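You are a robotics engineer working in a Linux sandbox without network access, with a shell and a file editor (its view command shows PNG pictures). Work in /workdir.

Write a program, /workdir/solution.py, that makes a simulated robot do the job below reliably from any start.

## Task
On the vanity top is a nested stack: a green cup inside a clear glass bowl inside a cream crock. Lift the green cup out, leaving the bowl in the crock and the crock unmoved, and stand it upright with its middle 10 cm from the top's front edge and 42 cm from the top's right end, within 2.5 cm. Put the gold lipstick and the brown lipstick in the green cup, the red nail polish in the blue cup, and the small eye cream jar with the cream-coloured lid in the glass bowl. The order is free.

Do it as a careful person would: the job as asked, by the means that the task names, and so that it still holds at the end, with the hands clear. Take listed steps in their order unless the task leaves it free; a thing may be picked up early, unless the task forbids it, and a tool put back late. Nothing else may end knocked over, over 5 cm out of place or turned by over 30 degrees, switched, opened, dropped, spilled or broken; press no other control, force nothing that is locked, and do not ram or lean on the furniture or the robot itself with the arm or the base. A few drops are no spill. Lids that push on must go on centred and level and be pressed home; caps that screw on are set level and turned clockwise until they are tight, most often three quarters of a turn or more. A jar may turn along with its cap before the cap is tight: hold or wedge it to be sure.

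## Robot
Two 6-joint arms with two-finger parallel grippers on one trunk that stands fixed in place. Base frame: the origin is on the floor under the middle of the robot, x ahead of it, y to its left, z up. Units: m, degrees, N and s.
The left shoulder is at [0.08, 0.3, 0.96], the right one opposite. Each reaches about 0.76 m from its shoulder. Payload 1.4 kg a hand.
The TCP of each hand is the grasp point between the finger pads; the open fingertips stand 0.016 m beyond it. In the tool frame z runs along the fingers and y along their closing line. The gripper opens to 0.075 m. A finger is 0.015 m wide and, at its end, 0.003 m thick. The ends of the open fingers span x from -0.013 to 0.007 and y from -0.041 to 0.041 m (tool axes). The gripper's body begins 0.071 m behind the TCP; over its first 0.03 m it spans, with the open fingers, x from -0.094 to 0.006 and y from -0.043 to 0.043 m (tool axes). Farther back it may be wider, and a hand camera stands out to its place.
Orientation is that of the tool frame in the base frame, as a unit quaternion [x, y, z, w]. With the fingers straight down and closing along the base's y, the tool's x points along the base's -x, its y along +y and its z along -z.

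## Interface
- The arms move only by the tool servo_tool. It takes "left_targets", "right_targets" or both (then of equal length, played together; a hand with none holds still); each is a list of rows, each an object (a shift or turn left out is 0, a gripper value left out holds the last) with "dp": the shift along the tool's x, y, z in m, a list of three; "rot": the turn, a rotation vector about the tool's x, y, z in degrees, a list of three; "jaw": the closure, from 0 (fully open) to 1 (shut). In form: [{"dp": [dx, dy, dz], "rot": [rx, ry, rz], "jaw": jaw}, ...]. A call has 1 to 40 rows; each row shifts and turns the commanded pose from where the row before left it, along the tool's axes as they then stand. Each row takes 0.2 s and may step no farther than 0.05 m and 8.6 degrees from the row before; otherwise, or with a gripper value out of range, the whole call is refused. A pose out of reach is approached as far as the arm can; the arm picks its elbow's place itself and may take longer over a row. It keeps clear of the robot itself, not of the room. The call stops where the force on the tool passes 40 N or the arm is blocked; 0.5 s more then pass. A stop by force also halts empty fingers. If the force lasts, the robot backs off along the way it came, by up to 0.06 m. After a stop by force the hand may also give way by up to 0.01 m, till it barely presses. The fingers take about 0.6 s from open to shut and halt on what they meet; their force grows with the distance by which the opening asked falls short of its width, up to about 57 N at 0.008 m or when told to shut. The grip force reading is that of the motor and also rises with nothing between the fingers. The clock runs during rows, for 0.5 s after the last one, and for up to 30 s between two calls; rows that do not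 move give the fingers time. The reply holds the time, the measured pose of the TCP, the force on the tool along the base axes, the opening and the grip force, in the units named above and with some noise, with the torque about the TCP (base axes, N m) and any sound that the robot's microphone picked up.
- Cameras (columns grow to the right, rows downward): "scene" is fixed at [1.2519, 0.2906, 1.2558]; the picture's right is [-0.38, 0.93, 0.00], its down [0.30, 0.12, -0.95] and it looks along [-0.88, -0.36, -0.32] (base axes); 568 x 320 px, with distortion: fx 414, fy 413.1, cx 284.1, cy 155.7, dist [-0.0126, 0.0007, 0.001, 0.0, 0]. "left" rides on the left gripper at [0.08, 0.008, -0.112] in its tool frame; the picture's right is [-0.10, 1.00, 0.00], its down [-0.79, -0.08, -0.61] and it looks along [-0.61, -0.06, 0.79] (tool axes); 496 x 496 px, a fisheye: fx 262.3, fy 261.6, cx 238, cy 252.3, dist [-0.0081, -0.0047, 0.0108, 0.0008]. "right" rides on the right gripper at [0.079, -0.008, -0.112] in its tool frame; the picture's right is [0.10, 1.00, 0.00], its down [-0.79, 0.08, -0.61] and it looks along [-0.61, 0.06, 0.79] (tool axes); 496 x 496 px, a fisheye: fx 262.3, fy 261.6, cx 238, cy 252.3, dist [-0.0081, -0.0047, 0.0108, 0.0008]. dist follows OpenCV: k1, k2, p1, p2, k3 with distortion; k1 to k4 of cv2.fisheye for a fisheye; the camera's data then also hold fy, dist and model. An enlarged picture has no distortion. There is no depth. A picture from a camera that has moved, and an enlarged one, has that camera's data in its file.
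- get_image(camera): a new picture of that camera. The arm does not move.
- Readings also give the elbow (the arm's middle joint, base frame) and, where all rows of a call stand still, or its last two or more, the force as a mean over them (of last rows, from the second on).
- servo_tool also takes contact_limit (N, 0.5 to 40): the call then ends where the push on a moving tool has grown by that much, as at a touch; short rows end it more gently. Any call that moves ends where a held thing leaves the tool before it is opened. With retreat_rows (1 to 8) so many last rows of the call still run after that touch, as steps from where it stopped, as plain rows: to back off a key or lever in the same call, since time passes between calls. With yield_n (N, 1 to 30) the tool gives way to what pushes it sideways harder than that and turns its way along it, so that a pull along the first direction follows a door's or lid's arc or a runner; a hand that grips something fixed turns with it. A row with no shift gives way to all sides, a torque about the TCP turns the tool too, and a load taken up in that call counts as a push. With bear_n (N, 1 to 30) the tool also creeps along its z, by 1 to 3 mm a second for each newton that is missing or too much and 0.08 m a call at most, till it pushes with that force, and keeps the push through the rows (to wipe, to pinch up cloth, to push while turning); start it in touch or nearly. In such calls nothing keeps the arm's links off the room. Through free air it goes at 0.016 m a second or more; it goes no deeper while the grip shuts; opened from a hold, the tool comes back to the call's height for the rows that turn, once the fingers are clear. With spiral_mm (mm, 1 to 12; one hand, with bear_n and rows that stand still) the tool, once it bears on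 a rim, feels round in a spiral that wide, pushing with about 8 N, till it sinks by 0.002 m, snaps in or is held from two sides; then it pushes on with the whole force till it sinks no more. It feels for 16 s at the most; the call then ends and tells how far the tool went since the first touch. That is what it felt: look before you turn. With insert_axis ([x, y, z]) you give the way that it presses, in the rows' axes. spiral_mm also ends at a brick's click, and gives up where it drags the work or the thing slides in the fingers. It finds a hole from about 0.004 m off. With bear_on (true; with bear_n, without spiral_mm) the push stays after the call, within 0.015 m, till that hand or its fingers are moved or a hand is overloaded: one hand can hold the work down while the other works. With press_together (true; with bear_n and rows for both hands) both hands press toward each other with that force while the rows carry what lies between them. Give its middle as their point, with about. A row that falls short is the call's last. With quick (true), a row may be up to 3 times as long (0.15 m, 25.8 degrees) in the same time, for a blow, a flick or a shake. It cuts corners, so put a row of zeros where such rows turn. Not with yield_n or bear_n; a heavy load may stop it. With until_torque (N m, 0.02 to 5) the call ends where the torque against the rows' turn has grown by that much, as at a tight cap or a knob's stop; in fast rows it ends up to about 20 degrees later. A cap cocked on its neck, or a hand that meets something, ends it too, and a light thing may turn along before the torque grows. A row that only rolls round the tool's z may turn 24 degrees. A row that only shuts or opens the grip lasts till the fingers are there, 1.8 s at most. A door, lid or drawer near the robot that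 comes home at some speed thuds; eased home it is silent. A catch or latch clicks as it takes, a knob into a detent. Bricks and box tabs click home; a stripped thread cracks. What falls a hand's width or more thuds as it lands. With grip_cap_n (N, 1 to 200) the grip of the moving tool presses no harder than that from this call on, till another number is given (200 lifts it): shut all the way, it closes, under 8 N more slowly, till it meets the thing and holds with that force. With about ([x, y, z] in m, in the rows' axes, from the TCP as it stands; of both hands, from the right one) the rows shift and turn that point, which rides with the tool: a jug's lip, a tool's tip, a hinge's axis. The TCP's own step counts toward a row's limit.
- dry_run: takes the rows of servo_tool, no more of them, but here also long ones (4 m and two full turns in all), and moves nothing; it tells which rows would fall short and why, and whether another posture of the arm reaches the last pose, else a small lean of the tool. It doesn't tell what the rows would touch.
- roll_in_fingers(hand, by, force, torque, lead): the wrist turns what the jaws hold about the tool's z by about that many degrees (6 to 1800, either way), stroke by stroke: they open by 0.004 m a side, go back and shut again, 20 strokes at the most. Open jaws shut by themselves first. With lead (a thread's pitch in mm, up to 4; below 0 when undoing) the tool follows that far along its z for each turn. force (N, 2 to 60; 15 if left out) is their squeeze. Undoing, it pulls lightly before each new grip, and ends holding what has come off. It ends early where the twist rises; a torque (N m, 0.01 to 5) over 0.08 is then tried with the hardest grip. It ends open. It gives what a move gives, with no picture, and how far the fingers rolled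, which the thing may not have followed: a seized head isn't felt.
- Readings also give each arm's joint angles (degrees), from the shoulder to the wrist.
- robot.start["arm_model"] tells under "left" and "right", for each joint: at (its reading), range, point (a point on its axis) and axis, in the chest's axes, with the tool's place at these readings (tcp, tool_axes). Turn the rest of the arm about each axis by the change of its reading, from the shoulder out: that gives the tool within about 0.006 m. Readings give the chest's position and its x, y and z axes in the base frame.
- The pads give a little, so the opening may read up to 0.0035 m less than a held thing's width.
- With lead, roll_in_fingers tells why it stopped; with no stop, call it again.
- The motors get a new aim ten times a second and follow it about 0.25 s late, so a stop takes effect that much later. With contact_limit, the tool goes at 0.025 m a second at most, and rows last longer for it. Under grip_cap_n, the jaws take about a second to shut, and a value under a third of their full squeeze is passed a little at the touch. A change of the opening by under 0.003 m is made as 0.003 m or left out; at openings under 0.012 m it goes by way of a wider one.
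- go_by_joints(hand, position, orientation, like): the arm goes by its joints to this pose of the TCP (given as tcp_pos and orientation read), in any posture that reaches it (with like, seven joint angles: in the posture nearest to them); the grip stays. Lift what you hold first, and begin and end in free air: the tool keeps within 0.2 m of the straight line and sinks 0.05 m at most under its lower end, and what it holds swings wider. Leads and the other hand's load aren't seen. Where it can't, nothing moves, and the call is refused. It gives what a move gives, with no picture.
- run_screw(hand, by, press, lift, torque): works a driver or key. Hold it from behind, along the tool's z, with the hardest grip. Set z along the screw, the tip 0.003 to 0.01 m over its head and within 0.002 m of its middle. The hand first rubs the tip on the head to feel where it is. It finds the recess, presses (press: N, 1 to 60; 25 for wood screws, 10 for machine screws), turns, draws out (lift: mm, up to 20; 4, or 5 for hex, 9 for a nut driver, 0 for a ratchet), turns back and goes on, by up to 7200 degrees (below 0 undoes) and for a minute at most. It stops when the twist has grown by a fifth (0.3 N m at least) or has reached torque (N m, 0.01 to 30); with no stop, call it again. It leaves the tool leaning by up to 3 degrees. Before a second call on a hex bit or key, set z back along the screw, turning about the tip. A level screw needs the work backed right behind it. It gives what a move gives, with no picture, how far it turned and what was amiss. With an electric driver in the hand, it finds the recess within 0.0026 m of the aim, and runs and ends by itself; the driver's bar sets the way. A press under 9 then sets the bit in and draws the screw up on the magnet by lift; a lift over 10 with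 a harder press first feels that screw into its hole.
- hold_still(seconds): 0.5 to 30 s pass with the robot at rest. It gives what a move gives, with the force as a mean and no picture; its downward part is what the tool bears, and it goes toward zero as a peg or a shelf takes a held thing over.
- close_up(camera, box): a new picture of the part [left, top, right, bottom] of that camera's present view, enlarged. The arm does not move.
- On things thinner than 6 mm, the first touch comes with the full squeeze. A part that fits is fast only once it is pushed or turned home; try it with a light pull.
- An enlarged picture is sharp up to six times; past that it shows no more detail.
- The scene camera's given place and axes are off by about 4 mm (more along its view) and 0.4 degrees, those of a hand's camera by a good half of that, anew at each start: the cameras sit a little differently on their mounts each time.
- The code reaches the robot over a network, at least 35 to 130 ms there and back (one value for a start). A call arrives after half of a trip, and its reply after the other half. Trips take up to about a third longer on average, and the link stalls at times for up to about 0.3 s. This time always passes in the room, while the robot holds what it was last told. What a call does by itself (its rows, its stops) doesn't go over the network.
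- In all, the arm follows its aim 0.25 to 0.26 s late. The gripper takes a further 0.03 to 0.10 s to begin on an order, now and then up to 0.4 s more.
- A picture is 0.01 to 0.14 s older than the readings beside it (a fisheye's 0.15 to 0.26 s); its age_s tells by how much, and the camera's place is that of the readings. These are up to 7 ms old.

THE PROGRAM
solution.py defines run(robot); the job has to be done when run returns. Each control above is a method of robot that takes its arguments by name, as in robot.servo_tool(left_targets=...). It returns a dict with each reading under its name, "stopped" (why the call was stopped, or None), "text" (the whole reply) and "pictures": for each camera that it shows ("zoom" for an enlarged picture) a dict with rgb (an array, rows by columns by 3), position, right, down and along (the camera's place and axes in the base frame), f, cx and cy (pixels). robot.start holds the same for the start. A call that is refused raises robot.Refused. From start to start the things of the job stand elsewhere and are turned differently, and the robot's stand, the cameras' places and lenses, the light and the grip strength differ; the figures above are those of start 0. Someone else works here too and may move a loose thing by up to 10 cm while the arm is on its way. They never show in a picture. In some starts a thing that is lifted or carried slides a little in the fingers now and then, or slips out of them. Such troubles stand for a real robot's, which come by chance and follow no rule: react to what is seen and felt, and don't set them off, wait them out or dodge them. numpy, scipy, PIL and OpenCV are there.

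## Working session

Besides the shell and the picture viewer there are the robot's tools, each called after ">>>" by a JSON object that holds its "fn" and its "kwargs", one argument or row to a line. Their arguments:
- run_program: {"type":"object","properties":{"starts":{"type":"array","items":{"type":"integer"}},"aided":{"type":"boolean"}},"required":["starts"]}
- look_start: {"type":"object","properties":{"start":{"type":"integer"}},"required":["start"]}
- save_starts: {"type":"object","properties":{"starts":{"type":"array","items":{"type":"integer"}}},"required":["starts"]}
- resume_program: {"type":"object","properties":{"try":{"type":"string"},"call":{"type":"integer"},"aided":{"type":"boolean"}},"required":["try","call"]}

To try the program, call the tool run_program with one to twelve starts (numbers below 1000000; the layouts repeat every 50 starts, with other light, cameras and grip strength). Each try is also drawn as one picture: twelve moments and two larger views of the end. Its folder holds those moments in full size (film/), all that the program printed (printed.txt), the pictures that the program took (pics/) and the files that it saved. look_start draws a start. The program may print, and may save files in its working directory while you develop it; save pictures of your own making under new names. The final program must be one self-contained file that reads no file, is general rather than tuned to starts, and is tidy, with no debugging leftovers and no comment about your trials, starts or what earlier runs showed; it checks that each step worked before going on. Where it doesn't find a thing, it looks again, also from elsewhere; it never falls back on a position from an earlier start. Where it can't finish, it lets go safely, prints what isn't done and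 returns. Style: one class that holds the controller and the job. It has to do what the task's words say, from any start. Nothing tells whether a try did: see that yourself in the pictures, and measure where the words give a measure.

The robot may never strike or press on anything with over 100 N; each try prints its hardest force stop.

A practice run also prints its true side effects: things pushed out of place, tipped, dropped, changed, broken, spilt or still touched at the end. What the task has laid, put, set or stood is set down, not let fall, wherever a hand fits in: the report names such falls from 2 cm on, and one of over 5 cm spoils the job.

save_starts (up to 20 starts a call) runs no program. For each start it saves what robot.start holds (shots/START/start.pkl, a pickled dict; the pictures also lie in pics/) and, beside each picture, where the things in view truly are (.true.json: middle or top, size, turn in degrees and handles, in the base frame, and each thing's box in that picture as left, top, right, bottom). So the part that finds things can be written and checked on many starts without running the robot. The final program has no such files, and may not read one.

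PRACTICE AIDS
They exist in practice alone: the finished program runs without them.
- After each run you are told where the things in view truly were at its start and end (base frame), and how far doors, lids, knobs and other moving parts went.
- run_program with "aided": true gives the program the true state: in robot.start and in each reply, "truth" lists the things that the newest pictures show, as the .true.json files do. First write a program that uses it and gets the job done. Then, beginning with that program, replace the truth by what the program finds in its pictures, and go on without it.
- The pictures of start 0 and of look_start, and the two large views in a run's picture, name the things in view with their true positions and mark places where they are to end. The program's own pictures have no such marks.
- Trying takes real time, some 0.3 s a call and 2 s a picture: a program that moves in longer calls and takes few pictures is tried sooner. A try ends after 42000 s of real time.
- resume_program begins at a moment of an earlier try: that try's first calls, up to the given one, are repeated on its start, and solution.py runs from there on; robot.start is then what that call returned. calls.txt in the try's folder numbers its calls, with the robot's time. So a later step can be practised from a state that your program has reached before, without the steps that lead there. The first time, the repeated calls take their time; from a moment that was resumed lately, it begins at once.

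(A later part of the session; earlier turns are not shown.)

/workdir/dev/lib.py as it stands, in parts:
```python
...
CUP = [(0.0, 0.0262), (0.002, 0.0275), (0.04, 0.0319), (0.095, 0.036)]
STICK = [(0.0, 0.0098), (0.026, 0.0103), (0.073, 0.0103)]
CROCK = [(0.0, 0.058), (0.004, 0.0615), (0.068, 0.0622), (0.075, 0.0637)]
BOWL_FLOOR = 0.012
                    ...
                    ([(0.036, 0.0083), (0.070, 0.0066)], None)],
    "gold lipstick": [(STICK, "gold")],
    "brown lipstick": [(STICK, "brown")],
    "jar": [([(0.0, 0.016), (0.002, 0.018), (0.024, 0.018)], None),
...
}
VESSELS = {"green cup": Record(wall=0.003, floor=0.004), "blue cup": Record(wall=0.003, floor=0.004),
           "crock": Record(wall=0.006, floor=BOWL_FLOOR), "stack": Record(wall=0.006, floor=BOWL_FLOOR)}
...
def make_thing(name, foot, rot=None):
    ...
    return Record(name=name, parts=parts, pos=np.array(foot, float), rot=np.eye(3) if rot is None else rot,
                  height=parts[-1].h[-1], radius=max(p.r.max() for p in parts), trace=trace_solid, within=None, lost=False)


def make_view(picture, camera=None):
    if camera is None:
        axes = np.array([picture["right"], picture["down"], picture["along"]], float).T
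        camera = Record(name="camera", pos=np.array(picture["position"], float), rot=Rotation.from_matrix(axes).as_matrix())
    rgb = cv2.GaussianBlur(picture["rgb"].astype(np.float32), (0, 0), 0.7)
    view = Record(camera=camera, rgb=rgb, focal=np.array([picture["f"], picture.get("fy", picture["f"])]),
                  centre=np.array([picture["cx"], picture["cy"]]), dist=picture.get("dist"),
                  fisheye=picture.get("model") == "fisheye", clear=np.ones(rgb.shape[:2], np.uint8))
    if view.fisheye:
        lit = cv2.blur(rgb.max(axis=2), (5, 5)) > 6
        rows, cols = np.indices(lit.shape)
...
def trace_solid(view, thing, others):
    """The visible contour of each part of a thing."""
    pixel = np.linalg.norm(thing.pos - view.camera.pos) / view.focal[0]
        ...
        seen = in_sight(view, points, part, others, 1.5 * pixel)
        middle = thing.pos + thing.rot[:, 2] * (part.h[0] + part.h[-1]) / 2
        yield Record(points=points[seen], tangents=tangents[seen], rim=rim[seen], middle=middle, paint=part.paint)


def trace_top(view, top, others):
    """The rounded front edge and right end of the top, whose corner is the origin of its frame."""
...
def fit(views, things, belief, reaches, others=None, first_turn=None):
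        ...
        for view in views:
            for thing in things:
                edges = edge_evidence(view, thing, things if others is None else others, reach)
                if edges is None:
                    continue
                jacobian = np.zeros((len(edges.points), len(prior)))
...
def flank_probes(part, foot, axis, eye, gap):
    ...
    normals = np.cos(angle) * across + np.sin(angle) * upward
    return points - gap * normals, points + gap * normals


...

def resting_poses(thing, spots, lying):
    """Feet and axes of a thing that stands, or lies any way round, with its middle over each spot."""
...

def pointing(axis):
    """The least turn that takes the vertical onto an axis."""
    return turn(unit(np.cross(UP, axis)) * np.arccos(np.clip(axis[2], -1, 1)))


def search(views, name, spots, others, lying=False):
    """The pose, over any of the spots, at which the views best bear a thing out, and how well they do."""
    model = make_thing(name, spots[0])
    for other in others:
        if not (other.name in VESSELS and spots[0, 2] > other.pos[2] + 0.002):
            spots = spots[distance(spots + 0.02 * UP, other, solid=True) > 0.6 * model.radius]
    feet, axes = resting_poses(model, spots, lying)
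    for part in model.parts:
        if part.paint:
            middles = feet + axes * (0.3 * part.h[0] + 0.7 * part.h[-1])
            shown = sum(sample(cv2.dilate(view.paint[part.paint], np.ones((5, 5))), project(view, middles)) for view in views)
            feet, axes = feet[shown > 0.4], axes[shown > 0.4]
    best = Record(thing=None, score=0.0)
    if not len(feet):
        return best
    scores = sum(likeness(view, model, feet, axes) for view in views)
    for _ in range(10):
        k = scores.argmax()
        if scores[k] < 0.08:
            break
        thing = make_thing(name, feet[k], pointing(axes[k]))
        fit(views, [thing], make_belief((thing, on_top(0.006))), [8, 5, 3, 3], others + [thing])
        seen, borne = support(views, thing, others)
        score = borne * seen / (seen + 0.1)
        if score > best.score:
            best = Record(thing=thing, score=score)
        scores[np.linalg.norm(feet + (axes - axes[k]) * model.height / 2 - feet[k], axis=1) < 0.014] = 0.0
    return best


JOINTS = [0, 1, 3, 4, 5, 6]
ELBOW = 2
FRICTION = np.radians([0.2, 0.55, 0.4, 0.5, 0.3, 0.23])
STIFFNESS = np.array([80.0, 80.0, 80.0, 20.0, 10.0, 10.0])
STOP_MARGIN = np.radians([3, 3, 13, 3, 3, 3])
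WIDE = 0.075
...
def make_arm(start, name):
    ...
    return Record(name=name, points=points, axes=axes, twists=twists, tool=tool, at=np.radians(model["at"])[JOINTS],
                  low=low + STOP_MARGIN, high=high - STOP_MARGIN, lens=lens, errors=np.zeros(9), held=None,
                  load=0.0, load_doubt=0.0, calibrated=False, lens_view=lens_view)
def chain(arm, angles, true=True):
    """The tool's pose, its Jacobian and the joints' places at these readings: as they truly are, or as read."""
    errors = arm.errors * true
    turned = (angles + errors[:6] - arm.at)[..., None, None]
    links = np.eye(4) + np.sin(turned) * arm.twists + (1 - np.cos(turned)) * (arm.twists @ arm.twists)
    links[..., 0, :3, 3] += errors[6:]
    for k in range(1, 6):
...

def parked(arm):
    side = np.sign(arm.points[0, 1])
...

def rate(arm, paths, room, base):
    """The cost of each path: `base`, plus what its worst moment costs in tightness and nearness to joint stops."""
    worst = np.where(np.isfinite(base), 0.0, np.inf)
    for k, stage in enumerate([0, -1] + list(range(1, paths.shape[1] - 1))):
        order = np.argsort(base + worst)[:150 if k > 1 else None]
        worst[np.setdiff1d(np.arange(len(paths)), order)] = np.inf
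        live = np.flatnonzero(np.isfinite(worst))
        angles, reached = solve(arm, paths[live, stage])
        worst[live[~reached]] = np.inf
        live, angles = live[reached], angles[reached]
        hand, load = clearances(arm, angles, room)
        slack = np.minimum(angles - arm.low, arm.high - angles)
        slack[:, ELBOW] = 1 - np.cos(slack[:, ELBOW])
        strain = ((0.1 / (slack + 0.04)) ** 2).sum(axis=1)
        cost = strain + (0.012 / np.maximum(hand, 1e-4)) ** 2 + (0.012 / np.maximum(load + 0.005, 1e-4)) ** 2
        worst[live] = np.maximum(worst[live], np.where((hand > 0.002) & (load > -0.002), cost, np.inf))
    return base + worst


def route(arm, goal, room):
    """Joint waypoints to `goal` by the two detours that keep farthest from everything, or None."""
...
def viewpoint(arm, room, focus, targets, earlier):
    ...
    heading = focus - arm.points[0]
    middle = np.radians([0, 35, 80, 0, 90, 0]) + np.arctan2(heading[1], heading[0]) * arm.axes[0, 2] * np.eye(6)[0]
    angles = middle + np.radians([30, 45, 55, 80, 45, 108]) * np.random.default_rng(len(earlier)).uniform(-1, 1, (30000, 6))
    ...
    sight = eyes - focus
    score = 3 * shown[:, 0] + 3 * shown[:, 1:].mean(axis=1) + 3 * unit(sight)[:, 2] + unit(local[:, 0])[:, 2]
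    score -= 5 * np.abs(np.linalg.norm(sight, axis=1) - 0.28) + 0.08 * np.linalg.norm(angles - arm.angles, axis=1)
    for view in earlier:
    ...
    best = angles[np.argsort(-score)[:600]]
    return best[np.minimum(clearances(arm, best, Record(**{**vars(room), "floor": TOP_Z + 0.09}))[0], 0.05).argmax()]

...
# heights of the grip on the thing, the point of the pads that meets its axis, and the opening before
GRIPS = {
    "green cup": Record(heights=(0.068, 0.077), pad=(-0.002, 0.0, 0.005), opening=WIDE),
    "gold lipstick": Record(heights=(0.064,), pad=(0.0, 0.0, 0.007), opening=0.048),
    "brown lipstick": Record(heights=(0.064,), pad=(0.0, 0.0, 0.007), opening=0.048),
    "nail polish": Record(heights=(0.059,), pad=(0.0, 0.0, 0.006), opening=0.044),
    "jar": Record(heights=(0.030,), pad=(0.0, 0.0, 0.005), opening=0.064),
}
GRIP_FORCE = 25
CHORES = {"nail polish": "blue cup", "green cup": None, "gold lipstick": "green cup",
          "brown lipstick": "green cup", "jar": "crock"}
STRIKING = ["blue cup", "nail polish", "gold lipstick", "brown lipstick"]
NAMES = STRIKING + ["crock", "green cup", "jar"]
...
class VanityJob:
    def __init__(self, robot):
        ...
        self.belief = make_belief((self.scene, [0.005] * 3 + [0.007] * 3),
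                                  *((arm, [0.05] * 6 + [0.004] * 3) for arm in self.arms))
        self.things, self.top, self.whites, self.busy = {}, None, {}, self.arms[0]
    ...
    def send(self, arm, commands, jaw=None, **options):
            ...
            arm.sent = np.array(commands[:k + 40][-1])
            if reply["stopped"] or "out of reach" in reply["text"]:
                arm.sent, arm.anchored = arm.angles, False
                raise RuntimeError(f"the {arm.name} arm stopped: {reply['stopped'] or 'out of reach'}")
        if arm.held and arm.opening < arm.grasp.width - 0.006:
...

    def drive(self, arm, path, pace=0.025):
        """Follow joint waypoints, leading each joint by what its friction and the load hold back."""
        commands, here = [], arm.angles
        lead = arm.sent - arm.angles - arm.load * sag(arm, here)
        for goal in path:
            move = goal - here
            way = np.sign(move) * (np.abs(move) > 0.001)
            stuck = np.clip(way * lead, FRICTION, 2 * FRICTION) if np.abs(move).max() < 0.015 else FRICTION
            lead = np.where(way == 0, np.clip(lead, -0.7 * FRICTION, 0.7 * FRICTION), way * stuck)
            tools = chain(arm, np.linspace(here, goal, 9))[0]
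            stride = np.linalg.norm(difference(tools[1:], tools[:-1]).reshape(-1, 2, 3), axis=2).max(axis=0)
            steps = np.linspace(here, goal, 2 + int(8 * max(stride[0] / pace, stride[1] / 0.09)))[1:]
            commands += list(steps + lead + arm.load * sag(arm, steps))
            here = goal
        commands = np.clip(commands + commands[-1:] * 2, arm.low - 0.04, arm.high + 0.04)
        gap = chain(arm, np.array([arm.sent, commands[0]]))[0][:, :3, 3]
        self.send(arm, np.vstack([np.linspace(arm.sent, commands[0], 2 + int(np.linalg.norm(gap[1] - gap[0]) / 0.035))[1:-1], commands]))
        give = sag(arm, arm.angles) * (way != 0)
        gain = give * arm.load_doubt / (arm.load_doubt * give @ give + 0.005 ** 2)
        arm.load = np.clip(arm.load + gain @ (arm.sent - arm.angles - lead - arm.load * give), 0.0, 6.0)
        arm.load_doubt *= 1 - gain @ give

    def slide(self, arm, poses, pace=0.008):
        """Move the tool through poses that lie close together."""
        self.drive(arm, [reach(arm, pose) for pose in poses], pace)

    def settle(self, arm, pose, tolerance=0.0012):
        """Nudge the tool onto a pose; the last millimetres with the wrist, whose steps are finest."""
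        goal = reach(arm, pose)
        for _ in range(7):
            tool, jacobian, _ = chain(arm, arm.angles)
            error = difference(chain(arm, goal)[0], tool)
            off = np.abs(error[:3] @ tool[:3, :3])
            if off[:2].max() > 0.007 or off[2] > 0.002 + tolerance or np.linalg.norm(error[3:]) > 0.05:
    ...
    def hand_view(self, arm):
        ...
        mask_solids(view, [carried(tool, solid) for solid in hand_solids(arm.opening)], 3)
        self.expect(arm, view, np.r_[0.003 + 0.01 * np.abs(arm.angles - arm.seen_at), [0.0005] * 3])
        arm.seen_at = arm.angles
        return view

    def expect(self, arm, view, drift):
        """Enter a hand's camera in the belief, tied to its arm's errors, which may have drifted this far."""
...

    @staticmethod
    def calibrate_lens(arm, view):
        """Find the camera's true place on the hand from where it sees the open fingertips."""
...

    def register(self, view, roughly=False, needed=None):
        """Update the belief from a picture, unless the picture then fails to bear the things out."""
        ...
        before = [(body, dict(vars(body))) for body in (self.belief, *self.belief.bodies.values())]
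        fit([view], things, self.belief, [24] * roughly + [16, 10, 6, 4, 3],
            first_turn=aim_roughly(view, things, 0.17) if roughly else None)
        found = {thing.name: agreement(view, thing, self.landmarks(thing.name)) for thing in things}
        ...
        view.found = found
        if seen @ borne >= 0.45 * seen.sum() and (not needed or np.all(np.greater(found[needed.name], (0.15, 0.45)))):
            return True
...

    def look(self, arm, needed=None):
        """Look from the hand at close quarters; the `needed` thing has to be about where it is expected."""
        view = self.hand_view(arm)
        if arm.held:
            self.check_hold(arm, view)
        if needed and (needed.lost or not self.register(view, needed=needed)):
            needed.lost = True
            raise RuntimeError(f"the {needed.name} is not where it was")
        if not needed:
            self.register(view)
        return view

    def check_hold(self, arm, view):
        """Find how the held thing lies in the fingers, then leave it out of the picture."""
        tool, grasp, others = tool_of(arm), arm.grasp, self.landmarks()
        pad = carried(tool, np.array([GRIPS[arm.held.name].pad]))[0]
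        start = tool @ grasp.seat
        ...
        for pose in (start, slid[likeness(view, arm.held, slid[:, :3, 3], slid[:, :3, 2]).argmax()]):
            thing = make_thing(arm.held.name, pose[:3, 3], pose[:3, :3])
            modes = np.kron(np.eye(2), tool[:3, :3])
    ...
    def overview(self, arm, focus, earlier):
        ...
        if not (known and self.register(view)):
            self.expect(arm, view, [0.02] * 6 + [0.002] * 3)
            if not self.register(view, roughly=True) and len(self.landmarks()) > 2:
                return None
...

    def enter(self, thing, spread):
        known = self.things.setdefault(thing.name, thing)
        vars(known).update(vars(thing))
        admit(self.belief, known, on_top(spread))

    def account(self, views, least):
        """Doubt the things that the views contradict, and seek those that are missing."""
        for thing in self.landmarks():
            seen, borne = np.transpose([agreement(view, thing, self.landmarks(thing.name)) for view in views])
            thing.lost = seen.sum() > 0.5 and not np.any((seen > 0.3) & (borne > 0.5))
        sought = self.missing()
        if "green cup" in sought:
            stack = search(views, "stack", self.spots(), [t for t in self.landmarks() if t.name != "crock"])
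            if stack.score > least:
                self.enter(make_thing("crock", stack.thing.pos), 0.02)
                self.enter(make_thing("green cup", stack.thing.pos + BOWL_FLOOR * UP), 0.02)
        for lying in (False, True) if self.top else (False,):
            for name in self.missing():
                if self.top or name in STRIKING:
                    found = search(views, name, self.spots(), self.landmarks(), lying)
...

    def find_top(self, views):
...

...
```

```bash
cd /workdir/dev && python - <<'E'
def rep(s,a,b,n=1):
    assert s.count(a)>=1,a
    return s.replace(a,b) if n==0 else s.replace(a,b,n)
s=open('vis.py').read()
s=rep(s,'''STICK = [(0.0, 0.0098), (0.026, 0.0103), (0.073, 0.0103)]
''','''STICK = [(0.026, 0.0103), (0.073, 0.0103)]
''')
s=rep(s,'''    "gold lipstick": [(STICK, "gold")],
    "brown lipstick": [(STICK, "brown")],''','''    "gold lipstick": [([(0.0, 0.0098), (0.006, 0.0099)], None), ([(0.0068, 0.0099)] + STICK, "gold")],
    "brown lipstick": [([(0.0, 0.0098)] + STICK, "brown")],''')
s=rep(s,'''VESSELS = {"green cup": Record(wall=0.003, floor=0.004), "blue cup"''','''# the floor is where a thing comes to rest: in the green cup on salt grains, in the crock on the glass bowl
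VESSELS = {"green cup": Record(wall=0.003, floor=0.027), "blue cup"''')
s=rep(s,'''        middle = thing.pos + thing.rot[:, 2] * (part.h[0] + part.h[-1]) / 2
        yield Record(points=points[seen]''','''        middle = thing.pos + thing.rot[:, 2] * (part.h[0] + part.h[-1]) / 2
        end_on = unit(view.camera.pos - middle) @ thing.rot[:, 2]
        if part.paint and abs(end_on) > 0.85:
            seen &= (points - middle) @ thing.rot[:, 2] * end_on > 0
        yield Record(points=points[seen]''')
s=rep(s,'''    """The visible contour of each part of a thing."""''','''    """The visible contour of each part of a thing; seen end on, the far half of a glossy side shows no colour."""''')
s=rep(s,'''    for thing in things:
        part = thing.parts[0]
        if part.paint:
''','''    for thing, part in ((thing, part) for thing in things for part in thing.parts):
        if part.paint:
''')
s=rep(s,'''                  height=parts[-1].h[-1], radius=max(p.r.max() for p in parts), trace=trace_solid, within=None, lost=False)
''','''                  height=parts[-1].h[-1], radius=max(p.r.max() for p in parts), trace=trace_solid,
                  within=None, lost=False, sought=0)


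def changed(record, **fields):
    return Record(**{**vars(record), **fields})


def other_end_down(thing):
    """The same thing in the same place, described from its other end."""
    parts = [changed(part, h=thing.height - part.h[::-1], r=part.r[::-1]) for part in thing.parts[::-1]]
    return changed(thing, parts=parts, pos=thing.pos + thing.height * thing.rot[:, 2], rot=thing.rot * [1, -1, -1])
''')
a=s.index('def resting_poses')
s=s[:a]+'''def pointing(axis):
    """The least turn that takes the vertical onto an axis."""
    return turn(unit(np.cross(UP, axis)) * np.arccos(np.clip(axis[2], -1, 1)))


def on_the_top(thing, spots, others, lying):
    """Feet and axes of a thing that stands, or lies any way round, with its middle over each free spot."""
    for other in others:
        spots = spots[distance(spots + 0.02 * UP, other, solid=True) > 0.6 * thing.radius]
    if not lying:
        return Record(feet=spots, axes=np.tile(UP, (len(spots), 1)), spread=on_top(0.006))
    h, r = profile(thing)
    foot = np.interp(0.003, h, r)
    yaw = np.radians(np.arange(0, 360, 15))
    axes = unit(np.c_[np.cos(yaw), np.sin(yaw), np.full(len(yaw), (r.max() - foot) / h[r.argmax()])])
    feet = spots[:, None] - axes * [1, 1, 0] * thing.height / 2 + foot * UP
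    return Record(feet=feet.reshape(-1, 3), axes=np.tile(axes, (len(spots), 1)),
                  spread=[0.006, 0.006, 0.001, 0.04, 0.04, 0.15])


def in_a_vessel(thing, vessel):
    """Feet and axes of a thing that stands or leans on a vessel's floor."""
    steps = np.arange(-0.028, 0.0281, 0.004)
    x, y, tilt, yaw = choices(steps, steps, np.radians([0, 10, 20, 35, 55, 80]), np.radians(np.arange(0, 360, 30)))
    axes = np.c_[np.sin(tilt) * np.cos(yaw), np.sin(tilt) * np.sin(yaw), np.cos(tilt)]
    feet = vessel.pos + np.c_[x, y, VESSELS[vessel.name].floor + thing.parts[0].r[0] * np.sin(tilt)]
    fits = (tilt > 0) | (yaw == 0)
    for h, r in zip(*profile(thing)):
        fits &= distance(feet + h * axes, vessel) > 0.9 * r * np.cos(tilt) - 0.002
        fits &= np.linalg.norm((feet + h * axes - vessel.pos)[:, :2], axis=1) < vessel.radius
    return Record(feet=feet[fits], axes=axes[fits], spread=[0.004, 0.004, 0.004, 0.1, 0.1, 0.01])


def search(views, model, poses, others):
    """The pose, near any of those given, at which the views best bear a thing out, and how well they do."""
    feet, axes = poses.feet, poses.axes
    for part in model.parts:
        if part.paint:
            middles = feet + axes * (0.15 * part.h[0] + 0.85 * part.h[-1])
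            shown = sum(sample(cv2.dilate(view.paint[part.paint], np.ones((5, 5))), project(view, middles)) for view in views)
            feet, axes = feet[shown > 0.4], axes[shown > 0.4]
    best = Record(thing=None, score=0.0, spread=poses.spread)
    if not len(feet):
        return best
    scores = sum(likeness(view, model, feet, axes) for view in views)
    for _ in range(10):
        k = scores.argmax()
        if scores[k] < 0.05:
            break
        thing = changed(model, pos=feet[k], rot=pointing(axes[k]))
        fit(views, [thing], make_belief((thing, poses.spread)), [8, 5, 3, 3], others + [thing])
        seen, borne = support(views, thing, others)
        score = borne * seen / (seen + 0.1)
        if score > best.score:
            best.thing, best.score = thing, score
        scores[np.linalg.norm(feet + (axes - axes[k]) * model.height - feet[k], axis=1) < 0.01] = 0.0
    return best
'''
open('vis.py','w').write(s)

s=open('mot.py').read()
s=rep(s,'''FRICTION = np.radians([0.2, 0.55, 0.4, 0.5, 0.3, 0.23])
''','''FRICTION = np.radians([0.17, 0.1, 0.47, 0.42, 0.3, 0.28])
FRICTION_BY_LEVER = np.radians([0.0, 1.1, 0.0, 0.0, 0.0, 0.0])
''')
s=rep(s,'errors=np.zeros(9)','errors=np.zeros(15)')
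s=rep(s,'''    errors = arm.errors * true
    turned = (angles + errors[:6] - arm.at)[..., None, None]''','''    play, offsets, mounting = np.split(arm.errors * true, [6, 12])
    turned = (angles + play + offsets - arm.at)[..., None, None]''')
s=rep(s,'+= errors[6:]','+= mounting')
s=rep(s,'''def parked(arm):''','''def friction(arm, angles):
    """How far each joint has to lead before it moves."""
    return FRICTION + FRICTION_BY_LEVER * np.abs(chain(arm, angles)[1][..., 2, :])


def stretch(arm):
    """How far each joint turns for each metre that the arm stretches out."""
    _, jacobian, joints = chain(arm, arm.angles)
    return np.linalg.solve(jacobian.T @ jacobian + 2e-5 * np.eye(6), jacobian[:3].T @ unit(joints[3] - joints[1]))


def parked(arm):''')
a=s.index('def rate('); b=s.index('def route(')
s=s[:a]+'''def rate(arm, paths, room, base):
    """The cost of each path: `base`, plus what its worst moments cost in nearness to joint stops and in tightness."""
    strain, tightness = np.zeros((2, len(paths)))
    for k, stage in enumerate([0, -1] + list(range(1, paths.shape[1] - 1))):
        cost = base + strain + tightness
        live = np.argsort(cost)[:150 if k > 1 else 1500]
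        live = live[np.isfinite(cost[live])]
        angles, reached = solve(arm, paths[live, stage])
        live, angles = live[reached], angles[reached]
        strain[np.setdiff1d(np.arange(len(paths)), live)] = np.inf
        slack = np.minimum(angles - arm.low, arm.high - angles)
        slack[:, ELBOW] = 0.6 * (1 - np.cos(slack[:, ELBOW])) - 0.01
        strain[live] = np.maximum(strain[live], ((0.1 / (slack + 0.04)) ** 2).sum(axis=1))
        hand, load = clearances(arm, angles, room)
        tight = (0.012 / np.maximum(hand, 1e-4)) ** 2 + (0.012 / np.maximum(load + 0.005, 1e-4)) ** 2
        tightness[live] = np.maximum(tightness[live], np.where((hand > 0.002) & (load > -0.002), tight, np.inf))
    return base + strain + tightness


'''+s[b:]
s=rep(s,'''    score = 3 * shown[:, 0] + 3 * shown[:, 1:].mean(axis=1) + 3 * unit(sight)[:, 2] + unit(local[:, 0])[:, 2]
''','''    score = 3 * shown[:, 0] + 3 * shown[:, 1:].mean(axis=1) - 3 * np.arccos(unit(sight)[:, 2]) + unit(local[:, 0])[:, 2]
''')
s=rep(s,'Record(**{**vars(room), "floor": TOP_Z + 0.09})','changed(room, floor=TOP_Z + 0.09)')
s=rep(s,"np.radians([0, 35, 80, 0, 90, 0])","np.radians([0, 35, 85, 0, 90, 0])")
open('mot.py','w').write(s)

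s=open('job.py').read()
a=s.index('GRIPS = {'); b=s.index('GRIP_FORCE')
s=s[:a]+'''GRIPS = {
    "green cup": Record(heights=(0.068, 0.077), pad=(-0.002, 0.0, 0.005), opening=WIDE),
    "gold lipstick": Record(heights=(0.052, 0.061), pad=(0.0, 0.0, 0.006), opening=0.048),
    "brown lipstick": Record(heights=(0.052, 0.061), pad=(0.0, 0.0, 0.006), opening=0.048),
    "nail polish": Record(heights=(0.058,), pad=(0.0, 0.0, 0.006), opening=0.046),
    "jar": Record(heights=(0.030,), pad=(0.0, 0.0, 0.005), opening=0.064),
}
'''+s[b:]
s=rep(s,"*((arm, [0.05] * 6 + [0.004] * 3) for arm in self.arms))","*((arm, [PLAY] * 6 + [0.045] * 6 + [0.004] * 3) for arm in self.arms))")
s=rep(s,'GRIP_FORCE = 25\n','GRIP_FORCE = 25\nPLAY = 0.005\n')
s=rep(s,'''            if reply["stopped"] or "out of reach" in reply["text"]:
                arm.sent, arm.anchored = arm.angles, False
                raise RuntimeError(f"the {arm.name} arm stopped: {reply['stopped'] or 'out of reach'}")''','''            if reply["stopped"]:
                arm.sent, arm.anchored = arm.angles, False
                raise RuntimeError(f"the {arm.name} arm stopped: {reply['stopped']}")''')
a=s.index('    def drive(self'); b=s.index('    def slide(self')
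s=s[:a]+'''    def drive(self, arm, path, pace=0.025):
        """Follow joint waypoints, leading each joint by what its friction and the load hold back."""
        commands, here = [], arm.angles
        lead = arm.sent - arm.angles - arm.load * sag(arm, here)
        for goal in path:
            move, grip = goal - here, friction(arm, goal)
            way = np.sign(move) * (np.abs(move) > 0.001)
            stuck = np.clip(way * lead, grip, 1.6 * grip) if np.abs(move).max() < 0.015 else grip
            lead = np.where(way == 0, np.clip(lead, -0.7 * grip, 0.7 * grip), way * stuck)
            tools = chain(arm, np.linspace(here, goal, 9))[0]
            stride = np.linalg.norm(difference(tools[1:], tools[:-1]).reshape(-1, 2, 3), axis=2).max(axis=0)
            count = max(8 * stride[0] / pace, 8 * stride[1] / 0.09, np.abs(move).max() / (4 * pace))
            steps = np.linspace(here, goal, 2 + int(count))[1:]
            commands += list(steps + lead + arm.load * sag(arm, steps))
            here = goal
        commands = np.clip(commands + commands[-1:] * 2, arm.low - 0.02, arm.high + 0.04)
        gap = np.linalg.norm(difference(*chain(arm, np.array([arm.sent, commands[0]]))[0]).reshape(2, 3), axis=1)
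        self.send(arm, np.vstack([np.linspace(arm.sent, commands[0], 2 + int(max(gap / [0.035, 0.11])))[1:-1], commands]))
        if way[ELBOW]:
            self.learn_lag(arm, lead, way != 0)

    @staticmethod
    def learn_lag(arm, lead, moved):
        """Put what the joints lag beyond `lead` down to the load, and to the servo's aim falling short of ours."""
        causes, doubt = np.c_[sag(arm, arm.angles), stretch(arm)], np.diag([arm.load_doubt, 0.001 ** 2])
        lag = arm.sent - arm.angles - lead - arm.load * causes[:, 0]
        spread = causes[moved] @ doubt @ causes[moved].T + 0.005 ** 2 * np.eye(moved.sum())
        gain = doubt @ causes[moved].T @ np.linalg.inv(spread)
        more, short = gain @ lag[moved]
        arm.load, arm.sent = np.clip(arm.load + more, 0.0, 6.0), arm.sent - short * causes[:, 1]
        arm.load_doubt *= 1 - gain[0] @ causes[moved, 0]

'''+s[b:]
s=rep(s,'''        self.expect(arm, view, np.r_[0.003 + 0.01 * np.abs(arm.angles - arm.seen_at), [0.0005] * 3])
        arm.seen_at = arm.angles
        return view
''','''        self.expect(arm, view, PLAY)
        return view
''')
a=s.index('    def expect(self'); b=s.index('    @staticmethod\n    def calibrate_lens')
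s=s[:a]+'''    def expect(self, arm, view, play):
        """Enter a hand's camera in the belief, tied to its arm's errors, of which the play changes with posture."""
        kept = 0.85 * np.exp(-np.linalg.norm(arm.angles - arm.seen_at))
        fading = np.r_[[kept] * 6, [1.0] * 9]
        arm.errors, arm.seen_at = fading * arm.errors, arm.angles
        admit(self.belief, arm, [play * np.sqrt(1 - kept ** 2)] * 6 + [5e-4] * 6 + [1e-4] * 3, arm, np.diag(fading))
        tool, jacobian, _ = chain(arm, arm.angles)
        camera = set_pose(view.camera, tool @ arm.lens)
        jacobian = np.c_[jacobian, jacobian, np.eye(6, 3)]
        jacobian[:3] += np.cross(jacobian[3:].T, camera.pos - tool[:3, 3]).T
        admit(self.belief, camera, [3e-4] * 3 + [1e-3] * 3, arm, jacobian)

'''+s[b:]
a=s.index('    def look(self'); b=s.index('    def check_hold(self')
s=s[:a]+'''    def look(self, arm, needed=None):
        """Look from the hand at close quarters; the `needed` thing has to be about where it is expected."""
        view = self.hand_view(arm)
        if arm.held:
            self.check_hold(arm, view)
        if not self.register(view, needed=needed) and needed and not self.register(view, 0.05, needed):
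            needed.lost = True
            raise RuntimeError(f"the {needed.name} is not where it was")
        return view

'''+s[b:]
s=rep(s,"def register(self, view, roughly=False, needed=None):","def register(self, view, astray=0.0, needed=None):")
s=rep(s,'''        fit([view], things, self.belief, [24] * roughly + [16, 10, 6, 4, 3],
            first_turn=aim_roughly(view, things, 0.17) if roughly else None)''','''        fit([view], things, self.belief, [24] * (astray > 0) + [16, 10, 6, 4, 3],
            first_turn=aim_roughly(view, things, astray) if astray else None)''')
s=rep(s,"(not needed or np.all(np.greater(found[needed.name], (0.15, 0.45))))","(not needed or np.all(np.greater(found.get(needed.name, 0), (0.15, 0.45))))")
s=rep(s,"thing = make_thing(arm.held.name, pose[:3, 3], pose[:3, :3])","thing = set_pose(changed(arm.held), pose)")
s=rep(s,"carried(tool, np.array([GRIPS[arm.held.name].pad]))[0]","carried(tool, grasp.pad[None])[0]")
s=rep(s,'''            self.expect(arm, view, [0.02] * 6 + [0.002] * 3)
            if not self.register(view, roughly=True) and''','''            self.expect(arm, view, 0.03 if known else PLAY)
            if not self.register(view, 0.17) and''')
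a=s.index('    def enter(self'); b=s.index('    def find_top(self')
s=s[:a]+'''    def enter(self, thing, spread):
        known = self.things.setdefault(thing.name, thing)
        vars(known).update(vars(thing))
        admit(self.belief, known, spread)

    def seek(self, views, name, least):
        """Seek a thing upright on the top and in the vessel that it may be in, else lying on the top."""
        model, others = make_thing(name, UP), self.landmarks()
        vessel = self.things.get(HOLDERS.get(name))
        found = search(views, model, on_the_top(model, self.spots(), others, False), others)
        if vessel and not vessel.lost:
            inside = search(views, model, in_a_vessel(model, vessel), others)
            if inside.score > max(found.score, least):
                found = inside
                if CHORES[name]:
                    found.thing.within, found.thing.seat = vessel.name, np.linalg.inv(pose_of(vessel)) @ pose_of(found.thing)
        if self.top and name in CHORES and found.score < 0.8 and not (found.thing and found.thing.within):
            lying = search(views, model, on_the_top(model, self.spots(), others, True), others)
            found = lying if lying.score > found.score + 0.05 else found
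        if found.score > least:
            self.enter(found.thing, np.add(found.spread, on_top(0.01)))

    def account(self, views, least):
        """Doubt the things that the views contradict, and seek those that are missing."""
        for thing in self.landmarks():
            seen, borne = np.transpose([agreement(view, thing, self.landmarks(thing.name)) for view in views])
            thing.lost = seen.sum() > 0.5 and not np.any((seen > 0.25) & (borne > 0.5))
        sought = self.missing()
        if "green cup" in sought and "crock" in sought:
            model, others = make_thing("stack", UP), self.landmarks()
            stack = search(views, model, on_the_top(model, self.spots(), others, False), others)
            if stack.score > least:
                self.enter(make_thing("crock", stack.thing.pos), on_top(0.02))
                self.enter(make_thing("green cup", stack.thing.pos + BOWL_FLOOR * UP), on_top(0.02))
        for name in self.missing():
            if self.top or name in STRIKING:
                self.seek(views, name, least)
        if self.missing() != sought:
            fit(views, self.landmarks(), self.belief, [5, 3, 3])

'''+s[b:]
s=rep(s,'''STRIKING = [''','''HOLDERS = {**CHORES, "green cup": "crock"}
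STRIKING = [''')
a=s.index('    def survey(self'); b=s.index('    # Planning')
s=s[:a]+'''    def survey(self, arm, focus):
        """Look the top over, from ever new places for as long as a thing is missing and not given up."""
        views = []
        for k in range(7):
            if k == 1:
                self.park()
                views.append(self.scene_view())
            else:
                view = self.overview(self.arms[k % 2] if k > 3 else arm, focus, views)
                views += [view] if view else []
            if views:
                self.account(views, 0.55)
            wanted = [thing for thing in self.things.values() if thing.lost and thing.sought < 7]
            if views and not wanted:
                return
            for thing in wanted:
                thing.sought += 1
                focus = thing.pos

'''+s[b:]
a=s.index('    def plan_release(self'); b=s.index('    def back_off(self')
s=s[:a]+'''    def plan_release(self, arm, thing, hold, place):
        """The cheapest way down to a place with this hold (the tool's pose in the thing's frame)."""
        vessel, spot = place.vessel, spot_of(place)
        ahead = unit(np.cross(hold[:3, 1], UP))
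        hold = frame(rot=[ahead, np.cross(UP, ahead), UP]) @ hold
        outward = spot - arm.points[0]
        bearings = np.radians(np.arange(0, 360, 45))
        offsets = np.r_[np.zeros((1, 3)), 0.0115 * np.c_[np.cos(bearings), np.sin(bearings), 0 * bearings]]
        swing, tilt, lean, drop, k = choices(
            (-30, -15, 0, 15, 30), (-36, -28, -21, -14, -7, 0, 7, 14) if vessel else (0, 3), (0, 12),
            (0.0, 0.006, 0.012, 0.018, 0.026, 0.036) if vessel else (0.0,), range(len(offsets) if vessel else 1))
        lift = drop + profile(thing)[1][0] * np.abs(np.sin(np.radians(tilt)))
        heading = spun(2, np.degrees(np.arctan2(outward[1], outward[0])) + swing)
        resting = frame(spot + lift[:, None] * UP) @ heading @ frame(offsets[k]) @ spun(1, -tilt)
        rise = vessel.height - VESSELS[vessel.name].floor + 0.018 - drop if vessel else 0.03 + drop
        base = (swing / 40) ** 2 + (tilt / (9 if vessel else 2)) ** 2 + (lean / 12) ** 2 + (drop / 0.009) ** 2
        if vessel:
            inside = [other for other in self.things.values() if other.within == vessel.name and other is not thing]
            room_to_leave = list(CHORES.values()).count(vessel.name) > len(inside) + 1
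            base += 6 * ((k == 0) if room_to_leave else (k > 0) * (not inside))
            for other in [vessel] + inside:
                base[distance(carried(resting, skin(thing)[::3]), other).min(axis=1) < -0.008 * (other is not vessel)] = np.inf
        paths = strokes(resting @ hold, rise[:, None] * UP, lean)
        width = 2 * np.interp(hold[2, 3], *profile(thing))
        room = self.room(min(width + 0.007, WIDE), thing, carried(np.linalg.inv(hold), skin(thing)), 0.025)
        cost = rate(arm, paths, room, base)
        best = cost.argmin()
        return Record(cost=cost[best], path=frame(-spot) @ paths[best], foot=resting[best, :3, 3] - spot, note=(swing[best], tilt[best], lean[best], drop[best], k[best]))

    def grasps(self, arm, thing):
        """For each way to hold a thing, the cheapest way in and the way up."""
        grip, lying = GRIPS[thing.name], thing.rot[2, 2] < 0.6
        pad = np.array([0.0, 0.0, max(FINGER[-1, 0] - 0.4 * thing.radius, 0.005)] if lying else grip.pad)
        rims = [other.pos[2] + other.height for other in self.landmarks(thing.name)
                if np.linalg.norm((other.pos - thing.pos)[:2]) < other.radius]
        rise = max(rims, default=thing.pos[2] + 0.01) - thing.pos[2] + 0.016
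        outward = unit((thing.pos - arm.points[0]) * [1, 1, 0])
        spin, lean = choices(np.arange(0, 360, 5), (0, 10))
        for pitch, height in zip(*choices(np.arange(58, 119, 6) if lying else np.arange(10, 83, 4), grip.heights)):
            hold = frame(height * UP) @ spun(1, 180.0 - pitch) @ frame(-pad)
            poses = pose_of(thing) @ spun(2, spin) @ hold
            inward, upward = strokes(poses, -0.05 * poses[:, :3, 2], 0 * lean), strokes(poses, rise * UP, lean)
            facing, roll = np.cross(poses[:, :3, 1], UP) @ outward, poses[:, 2, 1]
            base = (pitch / 55) ** 2 + (lean / 10) ** 2 + (roll / 0.2) ** 2 + (height - grip.heights[0]) / 0.009
            base = np.where(poses[:, 2, 2] < -0.6, base, np.inf) if lying else np.where(facing > 0.5, base + 4 * (1 - facing), np.inf)
            floor = TOP_Z - 0.005 * lying
            cost = rate(arm, inward, changed(self.room(grip.opening, thing), floor=floor), base)
            load = carried(np.linalg.inv(hold), skin(thing))
            cost = rate(arm, upward, changed(self.room(2 * thing.radius, thing, load, 0.025), floor=floor), cost)
            best = cost.argmin()
            yield Record(cost=cost[best], arm=arm, thing=thing, hold=hold, pad=pad, inward=frame(-thing.pos) @ inward[best],
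                         upward=frame(-thing.pos) @ upward[best], note=(pitch, height, np.degrees(np.arccos(facing[best])).round(), lean[best]))

    def plan_grasp(self, thing, place):
        """The grasp that best suits both the picking up and the setting down; a lying thing may go in either end first."""
        ways_up = [thing] + [other_end_down(thing)] * bool(thing.rot[2, 2] < 0.6 and place.vessel)
        options = [option for arm in self.arms for way_up in ways_up for option in self.grasps(arm, way_up)]
        chosen, least = None, np.inf
        for option in sorted(options, key=lambda option: option.cost):
            if option.cost + 1 < least:
                option.release = self.plan_release(option.arm, option.thing, option.hold, place)
                if option.cost + option.release.cost < least:
                    chosen, least = option, option.cost + option.release.cost
        if chosen is None:
            raise RuntimeError(f"no way to carry the {thing.name}")
        if chosen.thing is not thing:
            self.enter(chosen.thing, [0.006, 0.006, 0.001, 0.04, 0.04, 0.1])
        return chosen

    # Handling

    def pick(self, thing, plan):
        arm, opening, planned = plan.arm, GRIPS[thing.name].opening, thing.rot

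        def along(path):
            return frame(thing.pos, thing.rot @ planned.T if planned[2, 2] < 0.6 else np.eye(3)) @ path

        self.park(but=arm)
        self.jaws(arm, opening)
        self.travel(arm, reach(arm, along(plan.inward[-1])))
        self.look(arm, thing)
        self.slide(arm, along(plan.inward[[3, 2]]))
        self.look(arm, thing)
        self.settle(arm, along(plan.inward[2]))
        self.slide(arm, along(plan.inward[[1, 0]]), 0.005)
        self.settle(arm, along(plan.inward[0]), nudges=3)
        self.jaws(arm, 0.0)
        if abs(arm.opening + 0.001 - 2 * np.interp(plan.hold[2, 3], *profile(thing))) > 0.005:
            self.jaws(arm, opening)
            raise RuntimeError(f"the fingers missed the {thing.name}")
        arm.grasp = Record(seat=np.linalg.inv(tool_of(arm)) @ pose_of(thing), width=arm.opening, pad=plan.pad)
        arm.held, arm.load, arm.load_doubt = thing, 0.0, (thing.radius * thing.height / 0.0016) ** 2
        upward = along(plan.upward)
        self.slide(arm, upward[1:3])
        self.slide(arm, upward[3:])
        self.settle(arm, upward[-1], 0.004)
        self.look(arm)

    def way_down(self, arm, place):
        plan = self.plan_release(arm, arm.held, np.linalg.inv(arm.grasp.seat), place)
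        if not np.isfinite(plan.cost):
            raise RuntimeError(f"no way to set the {arm.held.name} down")
        return plan

    def put(self, arm, place):
        thing, vessel = arm.held, place.vessel

        def down(stages, lower=0.0):
            slid = (plan.path[0] @ arm.grasp.seat)[:3, 3] - plan.foot
            return frame(spot_of(place) - slid - lower * UP) @ plan.path[stages]

        plan = self.way_down(arm, place)
        self.travel(arm, reach(arm, down(4)))
        self.look(arm, vessel)
        plan = self.way_down(arm, place)
        self.settle(arm, down(4), 0.003)
        self.slide(arm, down([3, 2]))
        self.look(arm, vessel)
        self.settle(arm, down(2), 0.002)
        self.slide(arm, down([1]), 0.005)
        self.settle(arm, down(1), 0.002, nudges=2)
        arm.load_doubt = 0.0
        self.slide(arm, down([0]), 0.004)
        if plan.foot[2] < 0.003 or (tool_of(arm) - down(0))[2, 3] > 0.003:
            arm.load = 0.0
            self.slide(arm, down([0], 0.003), 0.002)
        self.let_go(arm, place)

    def let_go(self, arm, place):
        thing = set_pose(arm.held, tool_of(arm) @ arm.grasp.seat)
        thing.pos[2], thing.lost = spot_of(place)[2], True
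        arm.held, arm.load = None, 0.0
        if place.vessel:
            thing.within, thing.seat = place.vessel.name, np.linalg.inv(pose_of(place.vessel)) @ pose_of(thing)
            loosen(self.belief, place.vessel, on_top(0.003))
        else:
            self.enter(changed(thing, rot=np.eye(3), lost=False), on_top(0.006))
        self.jaws(arm, min(arm.opening + 0.009, WIDE))

'''+s[b:]
s=rep(s,'''    def settle(self, arm, pose, tolerance=0.0012):''','''    def settle(self, arm, pose, tolerance=0.0012, nudges=6):''')
s=rep(s,'for _ in range(7):\n            tool, jacobian','for _ in range(nudges):\n            tool, jacobian')
a=s.index('    def back_off(self'); b=s.index('    def attempt(self')
s=s[:a]+'''    def back_off(self, arm):
        """Note a thing that has left the fingers, and draw the hand back the freest way."""
        if arm.held and arm.opening < arm.grasp.width - 0.006:
            set_pose(arm.held, tool_of(arm) @ arm.grasp.seat)
            arm.held.pos[2], arm.held.lost = TOP_Z, True
            arm.held, arm.load, arm.load_doubt = None, 0.0, 0.0
        tool = tool_of(arm)
        back, rise, lean = choices((0.0, 0.02, 0.04, 0.06), (0.0, 0.02, 0.04, 0.06), (0, 8))
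        paths = strokes(np.tile(tool, (len(back), 1, 1)), rise[:, None] * UP - back[:, None] * tool[:3, 2], lean)[:, 1:]
        angles, reached = solve(arm, paths.reshape(-1, 4, 4))
        gaps = np.minimum(*clearances(arm, angles, self.room_for(arm))).reshape(len(paths), -1)
        merit = 3 * gaps.min(axis=1).clip(max=0.005) + gaps.clip(max=0.03).mean(axis=1) - 1e-4 * lean
        merit -= ~reached.reshape(gaps.shape).all(axis=1)
        self.drive(arm, angles.reshape(len(paths), -1, 6)[merit.argmax()], 0.008)
        if not arm.anchored:
            self.anchor(arm, arm.angles)

'''+s[b:]
s=rep(s,'''            if not self.attempt(self.put, arm, place if k < 3 else self.place_aside(thing)):
                self.back_off(arm)
                if arm.held:
                    self.account([self.look(arm), self.scene_view()], 0.55)
''','''            self.attempt(self.put, arm, place if k < 3 else self.place_aside(thing))
            self.back_off(arm)
            if arm.held:
                self.account([self.look(arm), self.scene_view()], 0.55)
''')
s=rep(s,'''            thing = self.things[waiting[0]]
''','''            thing = self.things[min(waiting, key=lambda name: tries[name] // 2)]
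''')
open('job.py','w').write(s)

s=open('x0.py').read()
s=rep(s,"def settle(s,arm,pose,tolerance=0.0012):","def settle(s,arm,pose,tolerance=0.0012,nudges=6):")
s=rep(s,"super().settle(arm,pose,tolerance)","super().settle(arm,pose,tolerance,nudges)")
s=rep(s,"def register(s,v,roughly=False,needed=None):","def register(s,v,roughly=0.0,needed=None):")
s=rep(s,"np.r_[GRIPS[arm.held.name].pad,1]","np.r_[arm.grasp.pad,1]")
s=rep(s,"        return p.path\n","        return p\n")
s=rep(s,"s.landmarks()+([s.top] if s.top else []),ex)","s.landmarks()+([s.top] if s.top else []),ex)")
s=rep(s,"round(float(x.rot[2,2]),1),np.round","round(float(np.degrees(np.arccos(min(1,x.rot[2,2]))))),x.within,np.round")
s=rep(s,"        if new or s.missing(): say(","""        for i,v in enumerate(views[-1:]):
            if new: cv2.imwrite(f'a{s.k:02d}.jpg',overlay(v,[t for t in s.things.values() if not t.lost])[...,::-1])
        if new or s.missing(): say(""")
open('x0.py','w').write(s)
E
./build.sh x1.py; cat > p1.py <<'E'
from lib import *
from util import load
import sys,json,glob
for s in map(int,sys.argv[1:]):
    st=load(s); j=VanityJob(Record(start=st)); T,top=true_things(json.load(open(glob.glob(f'/workdir/shots/{s}/pics/*scene.true.json')[0]))['things'])
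    j.top=top
    for t in T.values(): j.enter(t,on_top(0.002))
    print('start',s,mm(T['crock'].pos),mm(T['blue cup'].pos))
    for n in CHORES:
        t0=time.time(); th=j.things[n]; pl=j.place_for(th)
        try:
            p=j.plan_grasp(th,pl); q=solve(p.arm,np.r_[frame(th.pos)@p.inward[[0]],frame(th.pos)@p.upward[[-1]],frame(spot_of(pl))@p.release.path[[4,0]]])[0]
            print('  ',n,p.arm.name,round(p.cost,1),np.array(p.note),round(p.release.cost,1),np.hstack(p.release.note),'elbow',np.degrees(q[:,2]).round(),round(time.time()-t0,1),'s')
            th.pos=spot_of(pl)+p.release.foot*[1,1,0]
        except RuntimeError as e: print('  ',e); th.pos=spot_of(pl)
        if pl.vessel: th.within=pl.vessel.name; th.seat=np.linalg.inv(pose_of(pl.vessel))@pose_of(th)
E
python p1.py 0 1 2 10 18
```

```text
start 0 [636.0, -99.0, 860.0] [512.0, -192.0, 860.0]
   nail polish right 0.7 [22.     0.058  1.     0.   ] 5.9 [ 0.     0.    12.     0.012  0.   ] elbow [104.  99.  69.  72.] 3.6 s
   green cup left 8.6 [66.     0.077 15.    10.   ] 0.4 [0. 0. 0. 0. 0.] elbow [45. 50. 81. 84.] 1.1 s
   gold lipstick left 2.5 [54.     0.061  1.     0.   ] 4.7 [0.    7.    0.    0.012 1.   ] elbow [94. 91. 55. 72.] 4.5 s
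   brown lipstick left 2.5 [54.     0.061  2.     0.   ] 6.6 [0.    0.    0.    0.012 5.   ] elbow [104. 100.  45.  66.] 6.4 s
   jar right 1.8 [42.    0.03  2.    0.  ] 5.0 [-15.      0.     12.      0.012   0.   ] elbow [86. 82. 62. 49.] 2.2 s
start 1 [672.0, -64.0, 860.0] [523.0, -183.0, 860.0]
   nail polish right 0.6 [22.     0.058  1.     0.   ] 5.9 [ 0.     0.    12.     0.012  0.   ] elbow [90. 85. 64. 67.] 3.6 s
   green cup left 11.5 [66.     0.077 11.    10.   ] 0.5 [0. 0. 0. 0. 0.] elbow [38. 45. 70. 74.] 0.9 s
   gold lipstick left 2.7 [58.     0.061  1.     0.   ] 5.1 [0.    7.    0.    0.012 1.   ] elbow [94. 90. 51. 67.] 3.5 s
   brown lipstick left 2.5 [54.     0.061  2.     0.   ] 7.2 [ 0.     0.    12.     0.012  5.   ] elbow [103.  99.  62.  52.] 5.7 s
   jar right 2.0 [50.    0.03  2.    0.  ] 8.8 [-15.      0.     12.      0.018   0.   ] elbow [80. 77. 56. 37.] 1.6 s
start 2 [601.0, -134.0, 860.0] [469.0, -234.0, 860.0]
   nail polish right 0.9 [22.     0.058  1.     0.   ] 5.0 [0.    0.    0.    0.012 0.   ] elbow [115. 110.  65.  90.] 3.4 s
   green cup right 3.7 [62.     0.077 12.     0.   ] 1.9 [15.  0.  0.  0.  0.] elbow [99. 86. 43. 50.] 1.3 s
   gold lipstick left 2.2 [46.     0.061  1.     0.   ] 4.5 [0.    7.    0.    0.006 1.   ] elbow [87. 83. 45. 67.] 5.5 s
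   brown lipstick left 2.5 [54.     0.061  1.     0.   ] 6.0 [0.    0.    0.    0.012 5.   ] elbow [104. 100.  58.  75.] 6.4 s
   jar right 1.6 [34.    0.03  0.    0.  ] 3.2 [-15.      0.     12.      0.006   0.   ] elbow [90. 86. 65. 56.] 2.5 s
start 10 [707.0, -28.0, 860.0] [571.0, -141.0, 860.0]
   nail polish right 1.0 [38.     0.058  2.     0.   ] 6.9 [ 0.    -7.    12.     0.012  0.   ] elbow [99. 95. 57. 57.] 3.2 s
   green cup left 27.6 [66.     0.077  7.    10.   ] 0.7 [0. 0. 0. 0. 0.] elbow [20. 35. 57. 61.] 0.8 s
   gold lipstick left 2.7 [58.     0.061  2.     0.   ] 6.0 [ 0.     7.    12.     0.012  1.   ] elbow [86. 83. 61. 53.] 2.4 s
   brown lipstick left 3.3 [62.     0.061  2.     0.   ] 7.6 [ 0.     0.    12.     0.018  5.   ] elbow [110. 107.  64.  55.] 4.9 s
   jar right 2.9 [54.    0.03  1.    0.  ] 14.5 [-15.      7.     12.      0.026   0.   ] elbow [66. 63. 54. 35.] 1.4 s
start 18 [707.0, -28.0, 860.0] [567.0, -127.0, 860.0]
   nail polish right 1.0 [38.     0.058  2.     0.   ] 6.9 [ 0.    -7.    12.     0.012  0.   ] elbow [99. 95. 57. 56.] 3.5 s
   green cup left 27.4 [66.     0.077  7.    10.   ] 0.7 [0. 0. 0. 0. 0.] elbow [20. 34. 57. 61.] 0.8 s
   gold lipstick left 2.7 [58.     0.061  2.     0.   ] 6.0 [ 0.     7.    12.     0.012  1.   ] elbow [86. 83. 61. 53.] 2.4 s
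   brown lipstick left 3.3 [62.     0.061  2.     0.   ] 7.6 [ 0.     0.    12.     0.018  5.   ] elbow [110. 107.  64.  54.] 4.7 s
   jar right 2.8 [54.    0.03  1.    0.  ] 14.5 [-15.      7.     12.      0.026   0.   ] elbow [66. 63. 54. 35.] 1.3 s
```

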